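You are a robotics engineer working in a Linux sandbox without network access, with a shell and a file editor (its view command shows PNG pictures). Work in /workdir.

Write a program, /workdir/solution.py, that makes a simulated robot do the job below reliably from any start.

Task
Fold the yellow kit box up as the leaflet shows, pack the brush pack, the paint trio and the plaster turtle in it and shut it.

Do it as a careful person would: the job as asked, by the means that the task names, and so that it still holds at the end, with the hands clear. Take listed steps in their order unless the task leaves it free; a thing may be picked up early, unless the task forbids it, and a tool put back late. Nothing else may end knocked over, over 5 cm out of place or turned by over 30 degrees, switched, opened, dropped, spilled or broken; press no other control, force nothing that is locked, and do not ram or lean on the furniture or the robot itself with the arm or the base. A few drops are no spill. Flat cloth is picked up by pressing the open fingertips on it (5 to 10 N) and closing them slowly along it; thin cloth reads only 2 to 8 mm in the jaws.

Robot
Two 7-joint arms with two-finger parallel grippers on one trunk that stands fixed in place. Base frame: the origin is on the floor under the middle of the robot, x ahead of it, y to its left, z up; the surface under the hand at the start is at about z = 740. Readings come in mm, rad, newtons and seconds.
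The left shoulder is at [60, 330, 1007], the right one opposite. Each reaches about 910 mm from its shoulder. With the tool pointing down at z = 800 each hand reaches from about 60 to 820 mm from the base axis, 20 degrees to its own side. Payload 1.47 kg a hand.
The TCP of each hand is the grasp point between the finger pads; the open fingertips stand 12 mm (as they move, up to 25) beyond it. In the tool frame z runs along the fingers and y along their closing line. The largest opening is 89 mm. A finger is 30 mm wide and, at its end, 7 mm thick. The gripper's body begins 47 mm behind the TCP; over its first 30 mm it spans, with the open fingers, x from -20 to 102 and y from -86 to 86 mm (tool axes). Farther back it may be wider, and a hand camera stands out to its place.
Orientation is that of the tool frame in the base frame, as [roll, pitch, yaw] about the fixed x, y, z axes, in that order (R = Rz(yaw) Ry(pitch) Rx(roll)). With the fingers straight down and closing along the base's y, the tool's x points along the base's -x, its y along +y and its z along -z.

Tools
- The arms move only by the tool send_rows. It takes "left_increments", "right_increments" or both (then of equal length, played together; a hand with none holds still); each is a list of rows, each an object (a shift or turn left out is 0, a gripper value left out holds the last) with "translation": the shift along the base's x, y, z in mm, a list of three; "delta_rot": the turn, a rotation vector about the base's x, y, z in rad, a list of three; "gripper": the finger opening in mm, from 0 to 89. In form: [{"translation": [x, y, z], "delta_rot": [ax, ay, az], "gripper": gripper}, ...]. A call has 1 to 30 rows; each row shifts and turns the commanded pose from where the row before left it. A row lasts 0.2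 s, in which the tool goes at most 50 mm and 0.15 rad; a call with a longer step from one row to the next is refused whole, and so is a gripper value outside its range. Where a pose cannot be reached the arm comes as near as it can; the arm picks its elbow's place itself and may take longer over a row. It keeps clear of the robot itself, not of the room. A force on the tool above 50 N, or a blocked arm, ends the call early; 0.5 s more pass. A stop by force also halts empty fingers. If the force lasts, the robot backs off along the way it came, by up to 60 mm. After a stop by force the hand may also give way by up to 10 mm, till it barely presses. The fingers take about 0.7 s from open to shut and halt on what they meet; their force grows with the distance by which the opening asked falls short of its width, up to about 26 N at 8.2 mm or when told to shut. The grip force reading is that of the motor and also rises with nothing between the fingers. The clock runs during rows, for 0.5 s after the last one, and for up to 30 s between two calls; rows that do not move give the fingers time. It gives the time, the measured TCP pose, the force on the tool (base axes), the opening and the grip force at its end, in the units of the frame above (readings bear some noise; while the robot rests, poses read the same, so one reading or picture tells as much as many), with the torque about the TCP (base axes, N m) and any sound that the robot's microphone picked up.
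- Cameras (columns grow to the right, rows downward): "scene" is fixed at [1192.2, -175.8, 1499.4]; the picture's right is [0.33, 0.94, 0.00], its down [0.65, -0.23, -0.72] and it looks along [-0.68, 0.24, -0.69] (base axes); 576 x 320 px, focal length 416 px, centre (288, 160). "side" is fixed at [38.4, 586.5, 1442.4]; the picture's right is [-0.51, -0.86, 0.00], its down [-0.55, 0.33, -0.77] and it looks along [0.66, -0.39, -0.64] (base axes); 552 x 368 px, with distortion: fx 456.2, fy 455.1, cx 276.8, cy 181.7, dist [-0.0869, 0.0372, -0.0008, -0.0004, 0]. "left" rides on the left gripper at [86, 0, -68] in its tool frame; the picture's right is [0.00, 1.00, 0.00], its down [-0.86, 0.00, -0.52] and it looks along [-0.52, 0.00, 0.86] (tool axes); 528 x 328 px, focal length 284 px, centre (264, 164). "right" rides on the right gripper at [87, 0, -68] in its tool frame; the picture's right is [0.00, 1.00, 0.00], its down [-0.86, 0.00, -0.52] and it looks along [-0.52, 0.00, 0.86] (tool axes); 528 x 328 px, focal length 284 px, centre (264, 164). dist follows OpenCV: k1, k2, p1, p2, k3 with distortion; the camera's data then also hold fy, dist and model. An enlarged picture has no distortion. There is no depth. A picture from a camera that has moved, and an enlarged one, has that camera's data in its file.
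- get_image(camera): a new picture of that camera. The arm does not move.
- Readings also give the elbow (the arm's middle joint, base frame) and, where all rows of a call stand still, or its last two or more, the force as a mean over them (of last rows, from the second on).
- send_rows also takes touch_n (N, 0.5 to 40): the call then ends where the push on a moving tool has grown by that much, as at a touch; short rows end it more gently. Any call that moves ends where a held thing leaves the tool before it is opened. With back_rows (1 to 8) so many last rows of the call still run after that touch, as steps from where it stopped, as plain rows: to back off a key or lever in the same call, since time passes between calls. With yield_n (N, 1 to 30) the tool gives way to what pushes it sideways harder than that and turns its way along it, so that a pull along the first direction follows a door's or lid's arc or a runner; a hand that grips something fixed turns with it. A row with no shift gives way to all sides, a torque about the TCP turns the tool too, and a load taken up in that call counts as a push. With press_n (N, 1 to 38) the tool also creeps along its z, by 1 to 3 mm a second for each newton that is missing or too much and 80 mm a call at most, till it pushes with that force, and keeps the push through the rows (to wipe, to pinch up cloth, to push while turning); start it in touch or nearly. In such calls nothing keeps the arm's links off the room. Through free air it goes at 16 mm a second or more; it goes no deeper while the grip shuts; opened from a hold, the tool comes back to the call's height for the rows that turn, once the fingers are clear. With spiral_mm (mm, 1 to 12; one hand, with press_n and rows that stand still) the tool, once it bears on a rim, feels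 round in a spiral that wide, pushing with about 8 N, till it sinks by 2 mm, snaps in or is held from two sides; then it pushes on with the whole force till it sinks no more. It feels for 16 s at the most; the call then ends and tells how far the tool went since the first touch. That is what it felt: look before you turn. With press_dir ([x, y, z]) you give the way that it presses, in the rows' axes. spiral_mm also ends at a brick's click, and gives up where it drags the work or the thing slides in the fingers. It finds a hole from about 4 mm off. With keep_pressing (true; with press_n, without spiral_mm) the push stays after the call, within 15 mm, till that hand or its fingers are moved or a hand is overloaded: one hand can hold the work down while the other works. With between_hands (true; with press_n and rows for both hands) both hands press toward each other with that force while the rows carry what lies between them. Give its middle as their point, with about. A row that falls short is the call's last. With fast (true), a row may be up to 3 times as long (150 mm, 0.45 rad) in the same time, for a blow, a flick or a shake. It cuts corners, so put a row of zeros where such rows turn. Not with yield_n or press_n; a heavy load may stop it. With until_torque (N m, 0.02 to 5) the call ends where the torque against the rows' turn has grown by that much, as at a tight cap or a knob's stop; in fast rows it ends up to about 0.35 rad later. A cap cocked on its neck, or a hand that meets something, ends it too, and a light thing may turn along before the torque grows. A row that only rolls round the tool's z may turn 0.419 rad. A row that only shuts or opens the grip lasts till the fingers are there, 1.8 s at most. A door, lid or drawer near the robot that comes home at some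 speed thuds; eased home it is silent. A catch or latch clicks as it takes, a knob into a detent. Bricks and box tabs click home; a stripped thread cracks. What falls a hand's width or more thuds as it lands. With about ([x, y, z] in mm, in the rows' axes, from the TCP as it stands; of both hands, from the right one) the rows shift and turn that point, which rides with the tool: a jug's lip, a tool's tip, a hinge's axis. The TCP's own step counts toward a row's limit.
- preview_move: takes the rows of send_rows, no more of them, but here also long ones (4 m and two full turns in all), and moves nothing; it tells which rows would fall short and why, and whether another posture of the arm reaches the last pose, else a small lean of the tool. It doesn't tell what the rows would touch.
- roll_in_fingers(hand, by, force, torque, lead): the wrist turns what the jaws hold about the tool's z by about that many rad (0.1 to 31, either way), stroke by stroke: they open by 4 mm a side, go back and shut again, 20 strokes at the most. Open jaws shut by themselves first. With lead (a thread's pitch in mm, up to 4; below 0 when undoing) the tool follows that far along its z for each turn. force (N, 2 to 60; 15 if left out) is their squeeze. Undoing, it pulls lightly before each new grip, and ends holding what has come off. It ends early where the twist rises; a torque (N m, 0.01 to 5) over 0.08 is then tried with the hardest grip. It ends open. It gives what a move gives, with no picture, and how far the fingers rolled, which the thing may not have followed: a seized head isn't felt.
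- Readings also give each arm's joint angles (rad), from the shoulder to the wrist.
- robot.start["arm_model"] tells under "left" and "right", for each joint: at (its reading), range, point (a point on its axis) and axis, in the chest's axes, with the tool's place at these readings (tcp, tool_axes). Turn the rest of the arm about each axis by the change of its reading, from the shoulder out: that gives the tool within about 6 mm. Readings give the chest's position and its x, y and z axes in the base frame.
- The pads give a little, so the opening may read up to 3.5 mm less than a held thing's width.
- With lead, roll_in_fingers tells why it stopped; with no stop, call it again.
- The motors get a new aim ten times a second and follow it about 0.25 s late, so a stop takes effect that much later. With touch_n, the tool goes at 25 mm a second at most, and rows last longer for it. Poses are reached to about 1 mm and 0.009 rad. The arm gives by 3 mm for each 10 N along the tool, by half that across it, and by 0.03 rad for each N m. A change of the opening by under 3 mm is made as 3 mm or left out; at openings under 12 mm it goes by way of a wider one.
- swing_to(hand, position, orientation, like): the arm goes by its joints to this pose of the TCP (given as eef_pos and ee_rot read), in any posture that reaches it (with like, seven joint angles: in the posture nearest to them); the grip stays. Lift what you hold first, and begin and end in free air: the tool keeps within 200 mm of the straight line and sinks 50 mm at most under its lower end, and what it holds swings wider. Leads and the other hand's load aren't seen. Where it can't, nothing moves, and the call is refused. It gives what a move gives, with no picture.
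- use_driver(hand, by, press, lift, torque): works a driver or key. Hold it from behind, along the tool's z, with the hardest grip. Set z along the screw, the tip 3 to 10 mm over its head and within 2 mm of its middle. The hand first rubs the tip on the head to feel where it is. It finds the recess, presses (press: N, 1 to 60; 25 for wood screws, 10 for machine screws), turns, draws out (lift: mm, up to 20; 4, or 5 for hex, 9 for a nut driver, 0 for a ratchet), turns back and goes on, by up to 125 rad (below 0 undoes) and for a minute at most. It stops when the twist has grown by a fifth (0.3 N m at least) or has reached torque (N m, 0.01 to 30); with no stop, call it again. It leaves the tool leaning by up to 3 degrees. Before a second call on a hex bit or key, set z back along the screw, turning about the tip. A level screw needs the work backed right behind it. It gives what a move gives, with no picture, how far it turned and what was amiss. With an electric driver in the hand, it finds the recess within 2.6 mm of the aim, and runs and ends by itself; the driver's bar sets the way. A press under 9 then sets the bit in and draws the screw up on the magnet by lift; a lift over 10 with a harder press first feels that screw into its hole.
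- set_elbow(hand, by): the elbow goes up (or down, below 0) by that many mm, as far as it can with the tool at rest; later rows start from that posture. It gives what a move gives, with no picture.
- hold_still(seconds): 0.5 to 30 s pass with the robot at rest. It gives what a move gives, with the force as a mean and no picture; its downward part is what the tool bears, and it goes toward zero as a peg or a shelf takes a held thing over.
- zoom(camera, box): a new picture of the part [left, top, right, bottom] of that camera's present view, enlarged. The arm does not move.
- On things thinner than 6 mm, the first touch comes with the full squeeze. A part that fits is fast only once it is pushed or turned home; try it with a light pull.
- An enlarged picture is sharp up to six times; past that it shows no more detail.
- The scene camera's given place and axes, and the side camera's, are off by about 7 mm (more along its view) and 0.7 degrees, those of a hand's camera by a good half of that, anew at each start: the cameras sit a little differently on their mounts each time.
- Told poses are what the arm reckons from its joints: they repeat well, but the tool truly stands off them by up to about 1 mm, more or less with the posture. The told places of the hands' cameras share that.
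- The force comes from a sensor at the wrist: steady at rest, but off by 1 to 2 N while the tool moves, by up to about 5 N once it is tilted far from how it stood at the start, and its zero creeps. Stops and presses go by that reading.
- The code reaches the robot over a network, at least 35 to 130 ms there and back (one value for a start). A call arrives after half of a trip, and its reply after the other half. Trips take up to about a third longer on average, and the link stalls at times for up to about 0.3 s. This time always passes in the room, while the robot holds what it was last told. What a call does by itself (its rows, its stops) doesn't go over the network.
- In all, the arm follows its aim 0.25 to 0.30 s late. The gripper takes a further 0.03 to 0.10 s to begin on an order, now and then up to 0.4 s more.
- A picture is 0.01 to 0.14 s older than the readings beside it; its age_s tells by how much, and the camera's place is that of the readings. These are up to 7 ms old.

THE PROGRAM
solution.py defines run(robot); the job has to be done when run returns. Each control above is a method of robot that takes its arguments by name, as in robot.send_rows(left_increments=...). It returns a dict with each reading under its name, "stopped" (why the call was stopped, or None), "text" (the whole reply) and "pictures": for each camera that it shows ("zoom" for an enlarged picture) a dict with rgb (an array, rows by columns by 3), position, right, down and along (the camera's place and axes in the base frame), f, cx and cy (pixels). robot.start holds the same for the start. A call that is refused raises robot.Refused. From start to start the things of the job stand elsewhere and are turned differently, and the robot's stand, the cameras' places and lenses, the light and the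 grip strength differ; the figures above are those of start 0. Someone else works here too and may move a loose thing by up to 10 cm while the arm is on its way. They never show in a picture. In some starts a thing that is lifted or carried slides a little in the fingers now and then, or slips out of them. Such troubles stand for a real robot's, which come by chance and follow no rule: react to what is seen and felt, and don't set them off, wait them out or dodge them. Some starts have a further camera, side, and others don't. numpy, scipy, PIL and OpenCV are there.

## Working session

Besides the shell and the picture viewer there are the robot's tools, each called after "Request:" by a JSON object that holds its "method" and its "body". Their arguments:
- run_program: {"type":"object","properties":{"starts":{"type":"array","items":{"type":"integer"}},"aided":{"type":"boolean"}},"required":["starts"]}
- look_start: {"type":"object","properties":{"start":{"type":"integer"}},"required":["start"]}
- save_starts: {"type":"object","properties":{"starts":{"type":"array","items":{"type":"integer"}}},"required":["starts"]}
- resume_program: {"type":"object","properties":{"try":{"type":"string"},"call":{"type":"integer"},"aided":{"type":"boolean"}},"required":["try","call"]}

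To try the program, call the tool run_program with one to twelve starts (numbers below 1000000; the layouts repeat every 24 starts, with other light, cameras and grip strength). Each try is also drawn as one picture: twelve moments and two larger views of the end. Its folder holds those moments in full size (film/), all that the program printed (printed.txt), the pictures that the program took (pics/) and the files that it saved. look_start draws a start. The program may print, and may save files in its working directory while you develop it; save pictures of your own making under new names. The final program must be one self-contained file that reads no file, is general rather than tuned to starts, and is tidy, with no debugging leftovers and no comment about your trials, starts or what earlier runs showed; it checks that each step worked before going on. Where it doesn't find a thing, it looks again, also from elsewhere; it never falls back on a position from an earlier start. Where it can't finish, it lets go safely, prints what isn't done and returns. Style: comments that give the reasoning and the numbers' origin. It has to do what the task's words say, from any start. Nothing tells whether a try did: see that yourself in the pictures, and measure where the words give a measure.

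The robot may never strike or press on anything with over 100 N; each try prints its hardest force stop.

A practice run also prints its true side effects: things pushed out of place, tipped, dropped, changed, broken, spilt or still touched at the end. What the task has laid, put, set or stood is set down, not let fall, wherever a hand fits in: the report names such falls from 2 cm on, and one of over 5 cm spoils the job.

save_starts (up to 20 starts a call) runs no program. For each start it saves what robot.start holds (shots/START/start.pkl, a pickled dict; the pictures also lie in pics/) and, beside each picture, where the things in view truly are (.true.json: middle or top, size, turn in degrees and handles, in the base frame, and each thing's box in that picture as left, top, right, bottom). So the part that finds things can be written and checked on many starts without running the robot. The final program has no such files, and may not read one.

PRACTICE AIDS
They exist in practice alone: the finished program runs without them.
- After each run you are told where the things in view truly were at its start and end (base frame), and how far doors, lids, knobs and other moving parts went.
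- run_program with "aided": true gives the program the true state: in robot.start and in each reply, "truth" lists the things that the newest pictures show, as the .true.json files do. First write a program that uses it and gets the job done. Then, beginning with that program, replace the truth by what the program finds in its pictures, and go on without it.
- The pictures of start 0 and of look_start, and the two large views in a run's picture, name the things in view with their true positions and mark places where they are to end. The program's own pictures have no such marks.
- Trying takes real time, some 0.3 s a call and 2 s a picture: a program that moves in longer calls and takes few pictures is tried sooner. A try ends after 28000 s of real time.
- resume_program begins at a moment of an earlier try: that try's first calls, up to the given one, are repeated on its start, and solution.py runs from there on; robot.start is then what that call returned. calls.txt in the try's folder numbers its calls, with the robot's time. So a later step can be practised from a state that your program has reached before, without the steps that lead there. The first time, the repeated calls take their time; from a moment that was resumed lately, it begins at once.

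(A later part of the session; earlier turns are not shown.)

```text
truly, at the end (base frame, mm): yellow kit box middle [492.0, -1.0, 741.0], turned 92.0 degrees; brush pack middle [515.0, 17.0, 750.0], turned 92.0 degrees; yellow kit box inside top [488.0, -1.0, 742.0], turned 92.0 degrees; paint trio middle [484.0, -57.0, 751.0], turned -4.0 degrees; plaster turtle middle [471.0, 14.0, 751.0], turned -178.0 degrees; yellow kit box left wall top middle [495.0, -90.0, 797.0], turned to 91.1 degrees (shut 90.0, open 0.0); yellow kit box right wall top middle [490.0, 87.0, 797.0], turned to 91.3 degrees (shut 90.0, open 0.0); yellow kit box left back ear middle [466.0, -91.0, 767.0], turned to 89.5 degrees (shut 90.0, open 0.0); yellow kit box left outer wall middle [495.0, -92.0, 769.0], turned to 89.5 degrees (shut 90.0, open 0.0); yellow kit box right outer wall middle [490.0, 90.0, 769.0], turned to 89.6 degrees (shut 90.0, open 0.0); yellow kit box left inner wall middle [495.0, -87.0, 769.0], turned to 88.6 degrees (shut 90.0, open 0.0); yellow kit box left lid wing middle [495.0, -83.0, 774.0], turned to 91.3 degrees (shut 90.0, open 0.0); yellow kit box right lid wing middle [491.0, 81.0, 774.0], turned to 89.7 degrees (shut 90.0, open 0.0); yellow kit box left front ear middle [525.0, -89.0, 768.0], turned to 89.5 degrees (shut 90.0, open 0.0); yellow kit box lid middle [492.0, -1.0, 795.0], turned to 91.0 degrees (shut 90.0, open 0.0); yellow kit box back wall middle [441.0, -3.0, 769.0], turned to 91.4 degrees (shut 90.0, open 0.0)
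truly, parts that move: yellow kit box right lid wing turns from 90 (shut) to 0 (open) degrees: 0 at the start, -0.2 to 157.6 on the way, 89.7 at the end; yellow kit box tuck flap turns from 90 (shut) to 0 (open) degrees: -0 at the start, -27.9 to 135.8 on the way, 88.6 at the end; yellow kit box lid turns from 90 (shut) to 0 (open) degrees: -0 at the start, -2.6 to 91 on the way, 91 at the end; yellow kit box right back ear turns from 90 (shut) to 0 (open) degrees: 0 at the start, -41.8 to 156.9 on the way, 89.5 at the end; yellow kit box back wall turns from 90 (shut) to 0 (open) degrees: -0 at the start, -0.1 to 156.2 on the way, 91.4 at the end; yellow kit box right outer wall turns from 90 (shut) to 0 (open) degrees: -0 at the start, -0.3 to 90.5 on the way, 89.6 at the end; yellow kit box right wall top turns from 90 (shut) to 0 (open) degrees: 0 at the start, -2.4 to 101.3 on the way, 91.3 at the end; yellow kit box left lid wing turns from 90 (shut) to 0 (open) degrees: 0 at the start, -2.4 to 160.6 on the way, 91.3 at the end
The box is folded, packed and shut.

start 1012: the program ran to its end; ended at 743 s after 405 calls; force stops 0; side effects: none; picture: runs/075_start1012/film.png
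truly, at the start (base frame, mm): yellow kit box middle [510.0, -16.0, 741.0], turned -129.0 degrees; brush pack middle [445.0, -342.0, 748.0], turned 70.0 degrees; yellow kit box inside top [513.0, -18.0, 742.0], turned -129.0 degrees; paint trio middle [587.0, -387.0, 749.0], turned 108.0 degrees; plaster turtle middle [535.0, 275.0, 749.0], turned 120.0 degrees; yellow kit box left front ear middle [518.0, 120.0, 741.0], turned to -0.0 degrees (shut 90.0, open 0.0); yellow kit box front wall middle [448.0, 34.0, 741.0], turned to 0.0 degrees (shut 90.0, open 0.0); yellow kit box right inner wall middle [397.0, -155.0, 741.0], turned to 0.0 degrees (shut 90.0, open 0.0); yellow kit box right wall top middle [416.0, -132.0, 741.0], turned to 0.0 degrees (shut 90.0, open 0.0); yellow kit box right outer wall middle [435.0, -109.0, 741.0], turned to -0.0 degrees (shut 90.0, open 0.0); yellow kit box right back ear middle [501.0, -151.0, 741.0], turned to 0.0 degrees (shut 90.0, open 0.0); yellow kit box left outer wall middle [584.0, 77.0, 741.0], turned to -0.0 degrees (shut 90.0, open 0.0); yellow kit box left wall top middle [603.0, 101.0, 741.0], turned to 0.0 degrees (shut 90.0, open 0.0); yellow kit box left inner wall middle [622.0, 124.0, 741.0], turned to 0.0 degrees (shut 90.0, open 0.0); yellow kit box right lid wing middle [570.0, -197.0, 741.0], turned to 0.0 degrees (shut 90.0, open 0.0); yellow kit box right front ear middle [379.0, -53.0, 741.0], turned to -0.0 degrees (shut 90.0, open 0.0)
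truly, at the end (base frame, mm): yellow kit box middle [492.0, 0.0, 741.0], turned 91.0 degrees; brush pack middle [516.0, 15.0, 750.0], turned 90.0 degrees; yellow kit box inside top [488.0, 0.0, 742.0], turned 91.0 degrees; paint trio middle [481.0, -54.0, 751.0], turned 174.0 degrees; plaster turtle middle [470.0, 15.0, 751.0], turned -179.0 degrees; yellow kit box right wall top middle [491.0, 89.0, 797.0], turned to 90.2 degrees (shut 90.0, open 0.0); yellow kit box left wall top middle [494.0, -89.0, 797.0], turned to 88.9 degrees (shut 90.0, open 0.0); yellow kit box left back ear middle [465.0, -89.0, 767.0], turned to 89.5 degrees (shut 90.0, open 0.0); yellow kit box right back ear middle [463.0, 88.0, 767.0], turned to 89.5 degrees (shut 90.0, open 0.0); yellow kit box right outer wall middle [491.0, 91.0, 769.0], turned to 89.6 degrees (shut 90.0, open 0.0); yellow kit box left outer wall middle [494.0, -91.0, 769.0], turned to 89.5 degrees (shut 90.0, open 0.0); yellow kit box right inner wall middle [491.0, 87.0, 770.0], turned to 90.0 degrees (shut 90.0, open 0.0); yellow kit box left inner wall middle [493.0, -86.0, 770.0], turned to 90.7 degrees (shut 90.0, open 0.0); yellow kit box left lid wing middle [494.0, -83.0, 774.0], turned to 89.0 degrees (shut 90.0, open 0.0); yellow kit box right lid wing middle [492.0, 82.0, 774.0], turned to 91.5 degrees (shut 90.0, open 0.0); yellow kit box right front ear middle [521.0, 89.0, 768.0], turned to 89.5 degrees (shut 90.0, open 0.0)
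truly, parts that move: yellow kit box left front ear turns from 90 (shut) to 0 (open) degrees: -0 at the start, -27.5 to 160.2 on the way, 89.5 at the end; yellow kit box front wall turns from 90 (shut) to 0 (open) degrees: 0 at the start, 0 to 152.9 on the way, 89.1 at the end; yellow kit box right inner wall turns from 90 (shut) to 0 (open) degrees: 0 at the start, 0 to 105.9 on the way, 90 at the end; yellow kit box right wall top turns from 90 (shut) to 0 (open) degrees: 0 at the start, -1 to 102.3 on the way, 90.2 at the end; yellow kit box right outer wall turns from 90 (shut) to 0 (open) degrees: -0 at the start, -0.3 to 90.5 on the way, 89.6 at the end; yellow kit box right back ear turns from 90 (shut) to 0 (open) degrees: 0 at the start, -43.7 to 161.5 on the way, 89.5 at the end; yellow kit box left outer wall turns from 90 (shut) to 0 (open) degrees: -0 at the start, -0.1 to 90.5 on the way, 89.5 at the end; yellow kit box left wall top turns from 90 (shut) to 0 (open) degrees: 0 at the start, -1 to 100.2 on the way, 88.9 at the end
The paint trio is not in the fingers any more; looking for it.
The box is folded, packed and shut.

start 1014: the program ran to its end; ended at 747 s after 403 calls; force stops 0; side effects: none; picture: runs/075_start1014/film.png
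truly, at the start (base frame, mm): yellow kit box middle [582.0, 88.0, 741.0], turned -146.0 degrees; brush pack middle [726.0, -296.0, 748.0], turned -91.0 degrees; yellow kit box inside top [584.0, 85.0, 742.0], turned -146.0 degrees; paint trio middle [599.0, -296.0, 749.0], turned 166.0 degrees; plaster turtle middle [617.0, 304.0, 749.0], turned 31.0 degrees; yellow kit box right front ear middle [446.0, 91.0, 741.0], turned to -0.0 degrees (shut 90.0, open 0.0); yellow kit box front wall middle [537.0, 154.0, 741.0], turned to 0.0 degrees (shut 90.0, open 0.0); yellow kit box right outer wall middle [483.0, 21.0, 741.0], turned to -0.0 degrees (shut 90.0, open 0.0); yellow kit box right wall top middle [458.0, 4.0, 741.0], turned to 0.0 degrees (shut 90.0, open 0.0); yellow kit box right inner wall middle [433.0, -12.0, 741.0], turned to 0.0 degrees (shut 90.0, open 0.0); yellow kit box left front ear middle [630.0, 215.0, 741.0], turned to -0.0 degrees (shut 90.0, open 0.0); yellow kit box right back ear middle [534.0, -39.0, 741.0], turned to 0.0 degrees (shut 90.0, open 0.0); yellow kit box back wall middle [627.0, 22.0, 741.0], turned to -0.0 degrees (shut 90.0, open 0.0); yellow kit box right lid wing middle [586.0, -103.0, 741.0], turned to 0.0 degrees (shut 90.0, open 0.0); yellow kit box left outer wall middle [680.0, 155.0, 741.0], turned to -0.0 degrees (shut 90.0, open 0.0); yellow kit box left wall top middle [705.0, 172.0, 741.0], turned to 0.0 degrees (shut 90.0, open 0.0)
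truly, at the end (base frame, mm): yellow kit box middle [498.0, -3.0, 741.0], turned 94.0 degrees; brush pack middle [520.0, 18.0, 750.0], turned -85.0 degrees; yellow kit box inside top [494.0, -3.0, 742.0], turned 94.0 degrees; paint trio middle [491.0, -58.0, 751.0], turned 177.0 degrees; plaster turtle middle [474.0, 11.0, 751.0], turned -179.0 degrees; yellow kit box left wall top middle [503.0, -91.0, 797.0], turned to 89.6 degrees (shut 90.0, open 0.0); yellow kit box right wall top middle [492.0, 86.0, 797.0], turned to 89.5 degrees (shut 90.0, open 0.0); yellow kit box left back ear middle [475.0, -93.0, 767.0], turned to 89.5 degrees (shut 90.0, open 0.0); yellow kit box left outer wall middle [504.0, -93.0, 769.0], turned to 89.5 degrees (shut 90.0, open 0.0); yellow kit box right outer wall middle [492.0, 88.0, 769.0], turned to 89.6 degrees (shut 90.0, open 0.0); yellow kit box right back ear middle [463.0, 84.0, 767.0], turned to 89.5 degrees (shut 90.0, open 0.0); yellow kit box left inner wall middle [503.0, -89.0, 770.0], turned to 90.0 degrees (shut 90.0, open 0.0); yellow kit box left lid wing middle [504.0, -85.0, 774.0], turned to 89.6 degrees (shut 90.0, open 0.0); yellow kit box right inner wall middle [492.0, 83.0, 770.0], turned to 90.7 degrees (shut 90.0, open 0.0); yellow kit box right lid wing middle [493.0, 80.0, 774.0], turned to 89.7 degrees (shut 90.0, open 0.0); yellow kit box right front ear middle [522.0, 88.0, 768.0], turned to 89.5 degrees (shut 90.0, open 0.0)
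truly, parts that move: yellow kit box right front ear turns from 90 (shut) to 0 (open) degrees: -0 at the start, -27.5 to 159.7 on the way, 89.5 at the end; yellow kit box front wall turns from 90 (shut) to 0 (open) degrees: 0 at the start, 0 to 153 on the way, 89.1 at the end; yellow kit box right outer wall turns from 90 (shut) to 0 (open) degrees: -0 at the start, -0.1 to 90.5 on the way, 89.6 at the end; yellow kit box right wall top turns from 90 (shut) to 0 (open) degrees: 0 at the start, -1.1 to 100.3 on the way, 89.5 at the end; yellow kit box right inner wall turns from 90 (shut) to 0 (open) degrees: 0 at the start, 0 to 103.8 on the way, 90.7 at the end; yellow kit box left front ear turns from 90 (shut) to 0 (open) degrees: -0 at the start, -27.5 to 158.8 on the way, 89.5 at the end; yellow kit box right back ear turns from 90 (shut) to 0 (open) degrees: 0 at the start, -29.8 to 157.9 on the way, 89.5 at the end; yellow kit box back wall turns from 90 (shut) to 0 (open) degrees: -0 at the start, -0.1 to 153.4 on the way, 91.4 at the end
The box is folded, packed and shut.

start 1016: the program ran to its end; ended at 700 s after 379 calls; force stops 0; side effects: none; picture: runs/075_start1016/film.png
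truly, at the start (base frame, mm): yellow kit box middle [482.0, -216.0, 741.0], turned -39.0 degrees; brush pack middle [735.0, -396.0, 748.0], turned 93.0 degrees; yellow kit box inside top [485.0, -213.0, 742.0], turned -39.0 degrees; paint trio middle [643.0, -424.0, 749.0], turned 53.0 degrees; plaster turtle middle [583.0, 197.0, 749.0], turned -38.0 degrees; yellow kit box left lid wing middle [504.0, -27.0, 741.0], turned to 0.0 degrees (shut 90.0, open 0.0); yellow kit box left back ear middle [446.0, -86.0, 741.0], turned to 0.0 degrees (shut 90.0, open 0.0); yellow kit box left wall top middle [367.0, -122.0, 741.0], turned to -0.0 degrees (shut 90.0, open 0.0); yellow kit box lid middle [583.0, -93.0, 741.0], turned to -0.0 degrees (shut 90.0, open 0.0); yellow kit box left outer wall middle [390.0, -141.0, 741.0], turned to -0.0 degrees (shut 90.0, open 0.0); yellow kit box left inner wall middle [343.0, -103.0, 741.0], turned to -0.0 degrees (shut 90.0, open 0.0); yellow kit box back wall middle [533.0, -154.0, 741.0], turned to -0.0 degrees (shut 90.0, open 0.0); yellow kit box tuck flap middle [631.0, -35.0, 741.0], turned to -0.0 degrees (shut 90.0, open 0.0); yellow kit box right front ear middle [519.0, -347.0, 741.0], turned to -0.0 degrees (shut 90.0, open 0.0); yellow kit box front wall middle [432.0, -278.0, 741.0], turned to 0.0 degrees (shut 90.0, open 0.0); yellow kit box left front ear middle [347.0, -207.0, 741.0], turned to -0.0 degrees (shut 90.0, open 0.0)
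truly, at the end (base frame, mm): yellow kit box middle [485.0, -1.0, 741.0], turned 90.0 degrees; brush pack middle [508.0, 15.0, 750.0], turned 90.0 degrees; yellow kit box inside top [481.0, -1.0, 742.0], turned 90.0 degrees; paint trio middle [477.0, -53.0, 751.0], turned 175.0 degrees; plaster turtle middle [465.0, 14.0, 751.0], turned -180.0 degrees; yellow kit box left wall top middle [485.0, -90.0, 797.0], turned to 88.1 degrees (shut 90.0, open 0.0); yellow kit box right wall top middle [485.0, 87.0, 797.0], turned to 95.6 degrees (shut 90.0, open 0.0); yellow kit box left outer wall middle [485.0, -92.0, 769.0], turned to 89.5 degrees (shut 90.0, open 0.0); yellow kit box left back ear middle [456.0, -90.0, 767.0], turned to 89.5 degrees (shut 90.0, open 0.0); yellow kit box right outer wall middle [486.0, 90.0, 769.0], turned to 89.6 degrees (shut 90.0, open 0.0); yellow kit box right back ear middle [457.0, 87.0, 767.0], turned to 89.5 degrees (shut 90.0, open 0.0); yellow kit box left inner wall middle [485.0, -88.0, 770.0], turned to 91.6 degrees (shut 90.0, open 0.0); yellow kit box left lid wing middle [486.0, -84.0, 774.0], turned to 89.8 degrees (shut 90.0, open 0.0); yellow kit box right inner wall middle [485.0, 85.0, 769.0], turned to 84.6 degrees (shut 90.0, open 0.0); yellow kit box right lid wing middle [486.0, 81.0, 774.0], turned to 90.0 degrees (shut 90.0, open 0.0); yellow kit box left front ear middle [515.0, -90.0, 768.0], turned to 89.5 degrees (shut 90.0, open 0.0)
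truly, parts that move: yellow kit box left lid wing turns from 90 (shut) to 0 (open) degrees: 0 at the start, -6 to 157.9 on the way, 89.8 at the end; yellow kit box left back ear turns from 90 (shut) to 0 (open) degrees: 0 at the start, -44.8 to 161.1 on the way, 89.5 at the end; yellow kit box left wall top turns from 90 (shut) to 0 (open) degrees: -0 at the start, -4.7 to 100.6 on the way, 88.1 at the end; yellow kit box lid turns from 90 (shut) to 0 (open) degrees: -0 at the start, -3 to 91.1 on the way, 91 at the end; yellow kit box left outer wall turns from 90 (shut) to 0 (open) degrees: -0 at the start, -0.1 to 90.5 on the way, 89.5 at the end; yellow kit box left inner wall turns from 90 (shut) to 0 (open) degrees: -0 at the start, -0 to 105.5 on the way, 91.6 at the end; yellow kit box back wall turns from 90 (shut) to 0 (open) degrees: -0 at the start, -0.1 to 157 on the way, 91.4 at the end; yellow kit box tuck flap turns from 90 (shut) to 0 (open) degrees: -0 at the start, -27.9 to 132.9 on the way, 88.6 at the end
The box is folded, packed and shut.

start 1018: the program ran to its end; ended at 752 s after 405 calls; force stops 0; side effects: none; picture: runs/075_start1018/film.png
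truly, at the start (base frame, mm): yellow kit box middle [506.0, -190.0, 741.0], turned -74.0 degrees; brush pack middle [834.0, -331.0, 748.0], turned -36.0 degrees; yellow kit box inside top [510.0, -189.0, 742.0], turned -74.0 degrees; paint trio middle [675.0, -372.0, 749.0], turned 92.0 degrees; plaster turtle middle [628.0, 143.0, 749.0], turned 177.0 degrees; yellow kit box left inner wall middle [457.0, -18.0, 741.0], turned to 0.0 degrees (shut 90.0, open 0.0); yellow kit box left wall top middle [465.0, -46.0, 741.0], turned to 0.0 degrees (shut 90.0, open 0.0); yellow kit box left outer wall middle [473.0, -75.0, 741.0], turned to -0.0 degrees (shut 90.0, open 0.0); yellow kit box left back ear middle [551.0, -62.0, 741.0], turned to 0.0 degrees (shut 90.0, open 0.0); yellow kit box left front ear middle [400.0, -105.0, 741.0], turned to -0.0 degrees (shut 90.0, open 0.0); yellow kit box right front ear middle [461.0, -318.0, 741.0], turned to -0.0 degrees (shut 90.0, open 0.0); yellow kit box right inner wall middle [555.0, -362.0, 741.0], turned to 0.0 degrees (shut 90.0, open 0.0); yellow kit box left lid wing middle [631.0, -47.0, 741.0], turned to 0.0 degrees (shut 90.0, open 0.0); yellow kit box right wall top middle [547.0, -334.0, 741.0], turned to 0.0 degrees (shut 90.0, open 0.0); yellow kit box right outer wall middle [538.0, -304.0, 741.0], turned to -0.0 degrees (shut 90.0, open 0.0); yellow kit box back wall middle [583.0, -168.0, 741.0], turned to -0.0 degrees (shut 90.0, open 0.0)
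truly, at the end (base frame, mm): yellow kit box middle [486.0, 3.0, 741.0], turned 90.0 degrees; brush pack middle [510.0, 20.0, 750.0], turned -91.0 degrees; yellow kit box inside top [482.0, 3.0, 742.0], turned 90.0 degrees; paint trio middle [475.0, -53.0, 751.0], turned 174.0 degrees; plaster turtle middle [464.0, 19.0, 751.0], turned 180.0 degrees; yellow kit box right wall top middle [486.0, 92.0, 797.0], turned to 95.7 degrees (shut 90.0, open 0.0); yellow kit box left wall top middle [486.0, -86.0, 797.0], turned to 95.2 degrees (shut 90.0, open 0.0); yellow kit box right outer wall middle [486.0, 94.0, 769.0], turned to 89.6 degrees (shut 90.0, open 0.0); yellow kit box right back ear middle [457.0, 91.0, 767.0], turned to 89.5 degrees (shut 90.0, open 0.0); yellow kit box right inner wall middle [486.0, 89.0, 769.0], turned to 84.4 degrees (shut 90.0, open 0.0); yellow kit box right lid wing middle [487.0, 85.0, 774.0], turned to 90.2 degrees (shut 90.0, open 0.0); yellow kit box left outer wall middle [486.0, -88.0, 769.0], turned to 89.6 degrees (shut 90.0, open 0.0); yellow kit box left back ear middle [457.0, -86.0, 767.0], turned to 89.5 degrees (shut 90.0, open 0.0); yellow kit box left inner wall middle [486.0, -83.0, 769.0], turned to 84.4 degrees (shut 90.0, open 0.0); yellow kit box right front ear middle [516.0, 91.0, 768.0], turned to 89.5 degrees (shut 90.0, open 0.0); yellow kit box left lid wing middle [486.0, -79.0, 774.0], turned to 91.8 degrees (shut 90.0, open 0.0)
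truly, parts that move: yellow kit box left inner wall turns from 90 (shut) to 0 (open) degrees: 0 at the start, 0 to 105.8 on the way, 84.4 at the end; yellow kit box left wall top turns from 90 (shut) to 0 (open) degrees: 0 at the start, -2 to 102.2 on the way, 95.2 at the end; yellow kit box left outer wall turns from 90 (shut) to 0 (open) degrees: -0 at the start, -0.1 to 90.5 on the way, 89.6 at the end; yellow kit box left back ear turns from 90 (shut) to 0 (open) degrees: 0 at the start, -38.9 to 160.2 on the way, 89.5 at the end; yellow kit box left front ear turns from 90 (shut) to 0 (open) degrees: -0 at the start, -30.5 to 159.7 on the way, 89.5 at the end; yellow kit box right front ear turns from 90 (shut) to 0 (open) degrees: -0 at the start, -30.4 to 159.8 on the way, 89.5 at the end; yellow kit box right inner wall turns from 90 (shut) to 0 (open) degrees: 0 at the start, 0 to 104.9 on the way, 84.4 at the end; yellow kit box left lid wing turns from 90 (shut) to 0 (open) degrees: 0 at the start, -2.9 to 161.2 on the way, 91.8 at the end
The box is folded, packed and shut.

start 1020: the program ran to its end; ended at 729 s after 384 calls; force stops 0; side effects: none; picture: runs/075_start1020/film.png
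truly, at the start (base frame, mm): yellow kit box middle [590.0, -32.0, 741.0], turned 148.0 degrees; brush pack middle [768.0, -345.0, 748.0], turned -139.0 degrees; yellow kit box inside top [588.0, -35.0, 742.0], turned 148.0 degrees; paint trio middle [574.0, -314.0, 749.0], turned -55.0 degrees; plaster turtle middle [672.0, 154.0, 749.0], turned 24.0 degrees; yellow kit box right inner wall middle [438.0, 63.0, 741.0], turned to 0.0 degrees (shut 90.0, open 0.0); yellow kit box right wall top middle [463.0, 47.0, 741.0], turned to 0.0 degrees (shut 90.0, open 0.0); yellow kit box right front ear middle [537.0, 93.0, 741.0], turned to -0.0 degrees (shut 90.0, open 0.0); yellow kit box right outer wall middle [489.0, 31.0, 741.0], turned to -0.0 degrees (shut 90.0, open 0.0); yellow kit box tuck flap middle [465.0, -231.0, 741.0], turned to -0.0 degrees (shut 90.0, open 0.0); yellow kit box right lid wing middle [417.0, -113.0, 741.0], turned to 0.0 degrees (shut 90.0, open 0.0); yellow kit box lid middle [505.0, -167.0, 741.0], turned to -0.0 degrees (shut 90.0, open 0.0); yellow kit box right back ear middle [454.0, -39.0, 741.0], turned to 0.0 degrees (shut 90.0, open 0.0); yellow kit box left lid wing middle [592.0, -222.0, 741.0], turned to 0.0 degrees (shut 90.0, open 0.0); yellow kit box back wall middle [547.0, -100.0, 741.0], turned to -0.0 degrees (shut 90.0, open 0.0); yellow kit box front wall middle [632.0, 36.0, 741.0], turned to 0.0 degrees (shut 90.0, open 0.0)
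truly, at the end (base frame, mm): yellow kit box middle [485.0, 2.0, 741.0], turned 90.0 degrees; brush pack middle [509.0, 19.0, 750.0], turned 90.0 degrees; yellow kit box inside top [481.0, 2.0, 742.0], turned 90.0 degrees; paint trio middle [475.0, -53.0, 751.0], turned -6.0 degrees; plaster turtle middle [463.0, 18.0, 751.0], turned 180.0 degrees; yellow kit box right wall top middle [485.0, 91.0, 797.0], turned to 91.0 degrees (shut 90.0, open 0.0); yellow kit box left wall top middle [486.0, -87.0, 797.0], turned to 90.0 degrees (shut 90.0, open 0.0); yellow kit box right outer wall middle [485.0, 93.0, 769.0], turned to 89.6 degrees (shut 90.0, open 0.0); yellow kit box right back ear middle [456.0, 90.0, 767.0], turned to 89.5 degrees (shut 90.0, open 0.0); yellow kit box left back ear middle [457.0, -87.0, 767.0], turned to 89.5 degrees (shut 90.0, open 0.0); yellow kit box left outer wall middle [486.0, -89.0, 769.0], turned to 89.5 degrees (shut 90.0, open 0.0); yellow kit box right inner wall middle [485.0, 88.0, 769.0], turned to 89.2 degrees (shut 90.0, open 0.0); yellow kit box right lid wing middle [486.0, 85.0, 774.0], turned to 88.8 degrees (shut 90.0, open 0.0); yellow kit box left inner wall middle [486.0, -84.0, 770.0], turned to 89.7 degrees (shut 90.0, open 0.0); yellow kit box left lid wing middle [487.0, -79.0, 774.0], turned to 94.2 degrees (shut 90.0, open 0.0); yellow kit box right front ear middle [515.0, 91.0, 768.0], turned to 89.5 degrees (shut 90.0, open 0.0)
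truly, parts that move: yellow kit box right inner wall turns from 90 (shut) to 0 (open) degrees: 0 at the start, 0 to 104.6 on the way, 89.2 at the end; yellow kit box right wall top turns from 90 (shut) to 0 (open) degrees: 0 at the start, -1.1 to 100.2 on the way, 91 at the end; yellow kit box right front ear turns from 90 (shut) to 0 (open) degrees: -0 at the start, -30 to 159.2 on the way, 89.5 at the end; yellow kit box right outer wall turns from 90 (shut) to 0 (open) degrees: -0 at the start, -0.3 to 90.5 on the way, 89.6 at the end; yellow kit box tuck flap turns from 90 (shut) to 0 (open) degrees: -0 at the start, -26.8 to 134.5 on the way, 88.6 at the end; yellow kit box right lid wing turns from 90 (shut) to 0 (open) degrees: 0 at the start, -0.3 to 157.6 on the way, 88.8 at the end; yellow kit box lid turns from 90 (shut) to 0 (open) degrees: -0 at the start, -3.7 to 91 on the way, 91 at the end; yellow kit box right back ear turns from 90 (shut) to 0 (open) degrees: 0 at the start, -27.6 to 157.5 on the way, 89.5 at the end
The box is folded, packed and shut.

start 1022: the program ran to its end; ended at 724 s after 399 calls; force stops 0; side effects: none; picture: runs/075_start1022/film.png
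truly, at the start (base frame, mm): yellow kit box middle [508.0, 171.0, 741.0], turned -173.0 degrees; brush pack middle [669.0, -300.0, 748.0], turned -66.0 degrees; yellow kit box inside top [509.0, 167.0, 742.0], turned -173.0 degrees; paint trio middle [571.0, -233.0, 749.0], turned 28.0 degrees; plaster turtle middle [705.0, 368.0, 749.0], turned 30.0 degrees; yellow kit box right front ear middle [389.0, 236.0, 741.0], turned to -0.0 degrees (shut 90.0, open 0.0); yellow kit box right outer wall middle [390.0, 157.0, 741.0], turned to -0.0 degrees (shut 90.0, open 0.0); yellow kit box right wall top middle [360.0, 154.0, 741.0], turned to -0.0 degrees (shut 90.0, open 0.0); yellow kit box front wall middle [499.0, 250.0, 741.0], turned to 0.0 degrees (shut 90.0, open 0.0); yellow kit box right inner wall middle [330.0, 150.0, 741.0], turned to -0.0 degrees (shut 90.0, open 0.0); yellow kit box right back ear middle [407.0, 80.0, 741.0], turned to 0.0 degrees (shut 90.0, open 0.0); yellow kit box back wall middle [517.0, 92.0, 741.0], turned to -0.0 degrees (shut 90.0, open 0.0); yellow kit box left front ear middle [609.0, 262.0, 741.0], turned to -0.0 degrees (shut 90.0, open 0.0); yellow kit box right lid wing middle [424.0, 0.0, 741.0], turned to 0.0 degrees (shut 90.0, open 0.0); yellow kit box left outer wall middle [626.0, 185.0, 741.0], turned to -0.0 degrees (shut 90.0, open 0.0); yellow kit box lid middle [527.0, 13.0, 741.0], turned to -0.0 degrees (shut 90.0, open 0.0)
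truly, at the end (base frame, mm): yellow kit box middle [489.0, 1.0, 741.0], turned 91.0 degrees; brush pack middle [513.0, 22.0, 750.0], turned -89.0 degrees; yellow kit box inside top [485.0, 1.0, 742.0], turned 91.0 degrees; paint trio middle [482.0, -52.0, 751.0], turned -4.0 degrees; plaster turtle middle [467.0, 17.0, 751.0], turned 179.0 degrees; yellow kit box right wall top middle [488.0, 90.0, 797.0], turned to 89.9 degrees (shut 90.0, open 0.0); yellow kit box left wall top middle [490.0, -87.0, 797.0], turned to 91.7 degrees (shut 90.0, open 0.0); yellow kit box right outer wall middle [488.0, 92.0, 769.0], turned to 89.6 degrees (shut 90.0, open 0.0); yellow kit box right back ear middle [459.0, 90.0, 767.0], turned to 89.5 degrees (shut 90.0, open 0.0); yellow kit box left back ear middle [462.0, -88.0, 767.0], turned to 89.5 degrees (shut 90.0, open 0.0); yellow kit box left outer wall middle [491.0, -90.0, 769.0], turned to 89.5 degrees (shut 90.0, open 0.0); yellow kit box right inner wall middle [488.0, 88.0, 770.0], turned to 90.3 degrees (shut 90.0, open 0.0); yellow kit box right lid wing middle [488.0, 84.0, 774.0], turned to 88.4 degrees (shut 90.0, open 0.0); yellow kit box left inner wall middle [490.0, -85.0, 769.0], turned to 88.0 degrees (shut 90.0, open 0.0); yellow kit box left lid wing middle [491.0, -81.0, 774.0], turned to 89.5 degrees (shut 90.0, open 0.0); yellow kit box right front ear middle [517.0, 90.0, 768.0], turned to 89.5 degrees (shut 90.0, open 0.0)
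truly, parts that move: yellow kit box right front ear turns from 90 (shut) to 0 (open) degrees: -0 at the start, -27.5 to 160.8 on the way, 89.5 at the end; yellow kit box right outer wall turns from 90 (shut) to 0 (open) degrees: -0 at the start, -2.3 to 90.5 on the way, 89.6 at the end; yellow kit box right wall top turns from 90 (shut) to 0 (open) degrees: -0 at the start, -0.6 to 102 on the way, 89.9 at the end; yellow kit box front wall turns from 90 (shut) to 0 (open) degrees: 0 at the start, 0 to 153.2 on the way, 89.1 at the end; yellow kit box right inner wall turns from 90 (shut) to 0 (open) degrees: -0 at the start, -0 to 106.9 on the way, 90.3 at the end; yellow kit box right back ear turns from 90 (shut) to 0 (open) degrees: 0 at the start, -38.1 to 158.1 on the way, 89.5 at the end; yellow kit box back wall turns from 90 (shut) to 0 (open) degrees: -0 at the start, -0.1 to 155.3 on the way, 91.4 at the end; yellow kit box left front ear turns from 90 (shut) to 0 (open) degrees: -0 at the start, -27.5 to 158.8 on the way, 89.5 at the end
The box is folded, packed and shut.
```

```bash
cd /workdir; python3 - <<'P'
import glob,cv2,numpy as np
tiles=[]
for r in sorted(glob.glob('runs/072_*'))+sorted(glob.glob('runs/075_*')):
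    im=cv2.imread(sorted(glob.glob(r+'/pics/*_right.png'))[-1]); im=cv2.resize(im,(208,130),interpolation=cv2.INTER_AREA)
    cv2.putText(im,r.split('start')[1],(3,14),0,.5,(255,255,255),1); tiles.append(im)
cv2.imwrite('v/ends.png',np.vstack([np.hstack(tiles[i:i+6]) for i in range(0,24,6)]))
P
md5sum solution.py runs/072_start252/solution.py runs/075_start1022/solution.py; grep -l "not in the fingers" runs/072_*/printed.txt runs/075_*/printed.txt | wc -l; grep -c "While\|Not done" runs/072_*/printed.txt runs/075_*/printed.txt | grep -v ":0"; grep -n "note(\|truth\|open(" solution.py
```

```text
31e6194d4fef841468251c34b6efbae1  solution.py
31e6194d4fef841468251c34b6efbae1  runs/072_start252/solution.py
31e6194d4fef841468251c34b6efbae1  runs/075_start1022/solution.py
7
```

View /workdir/v/ends.png

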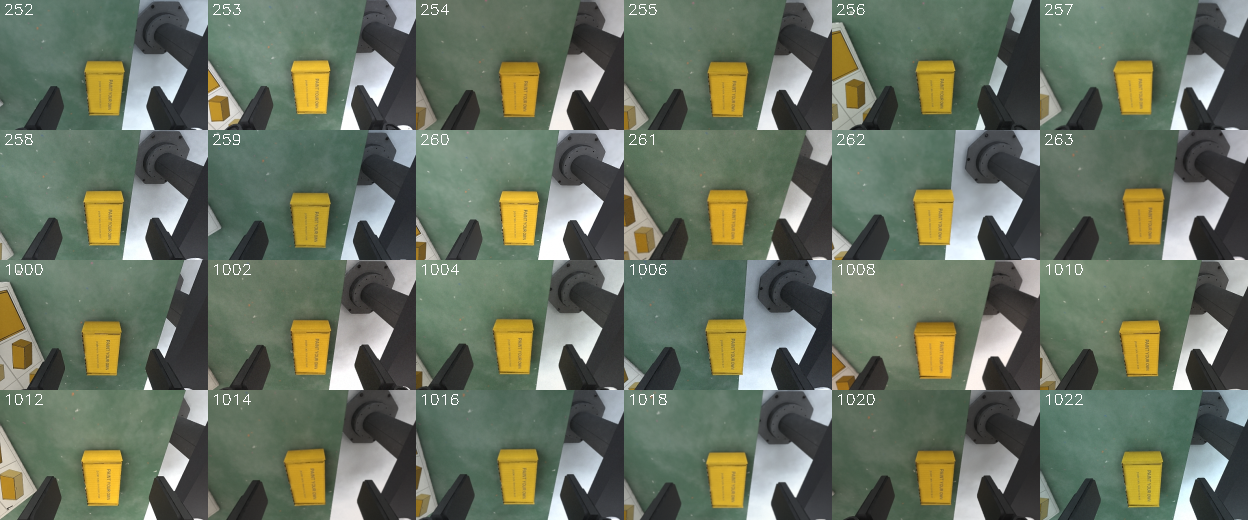

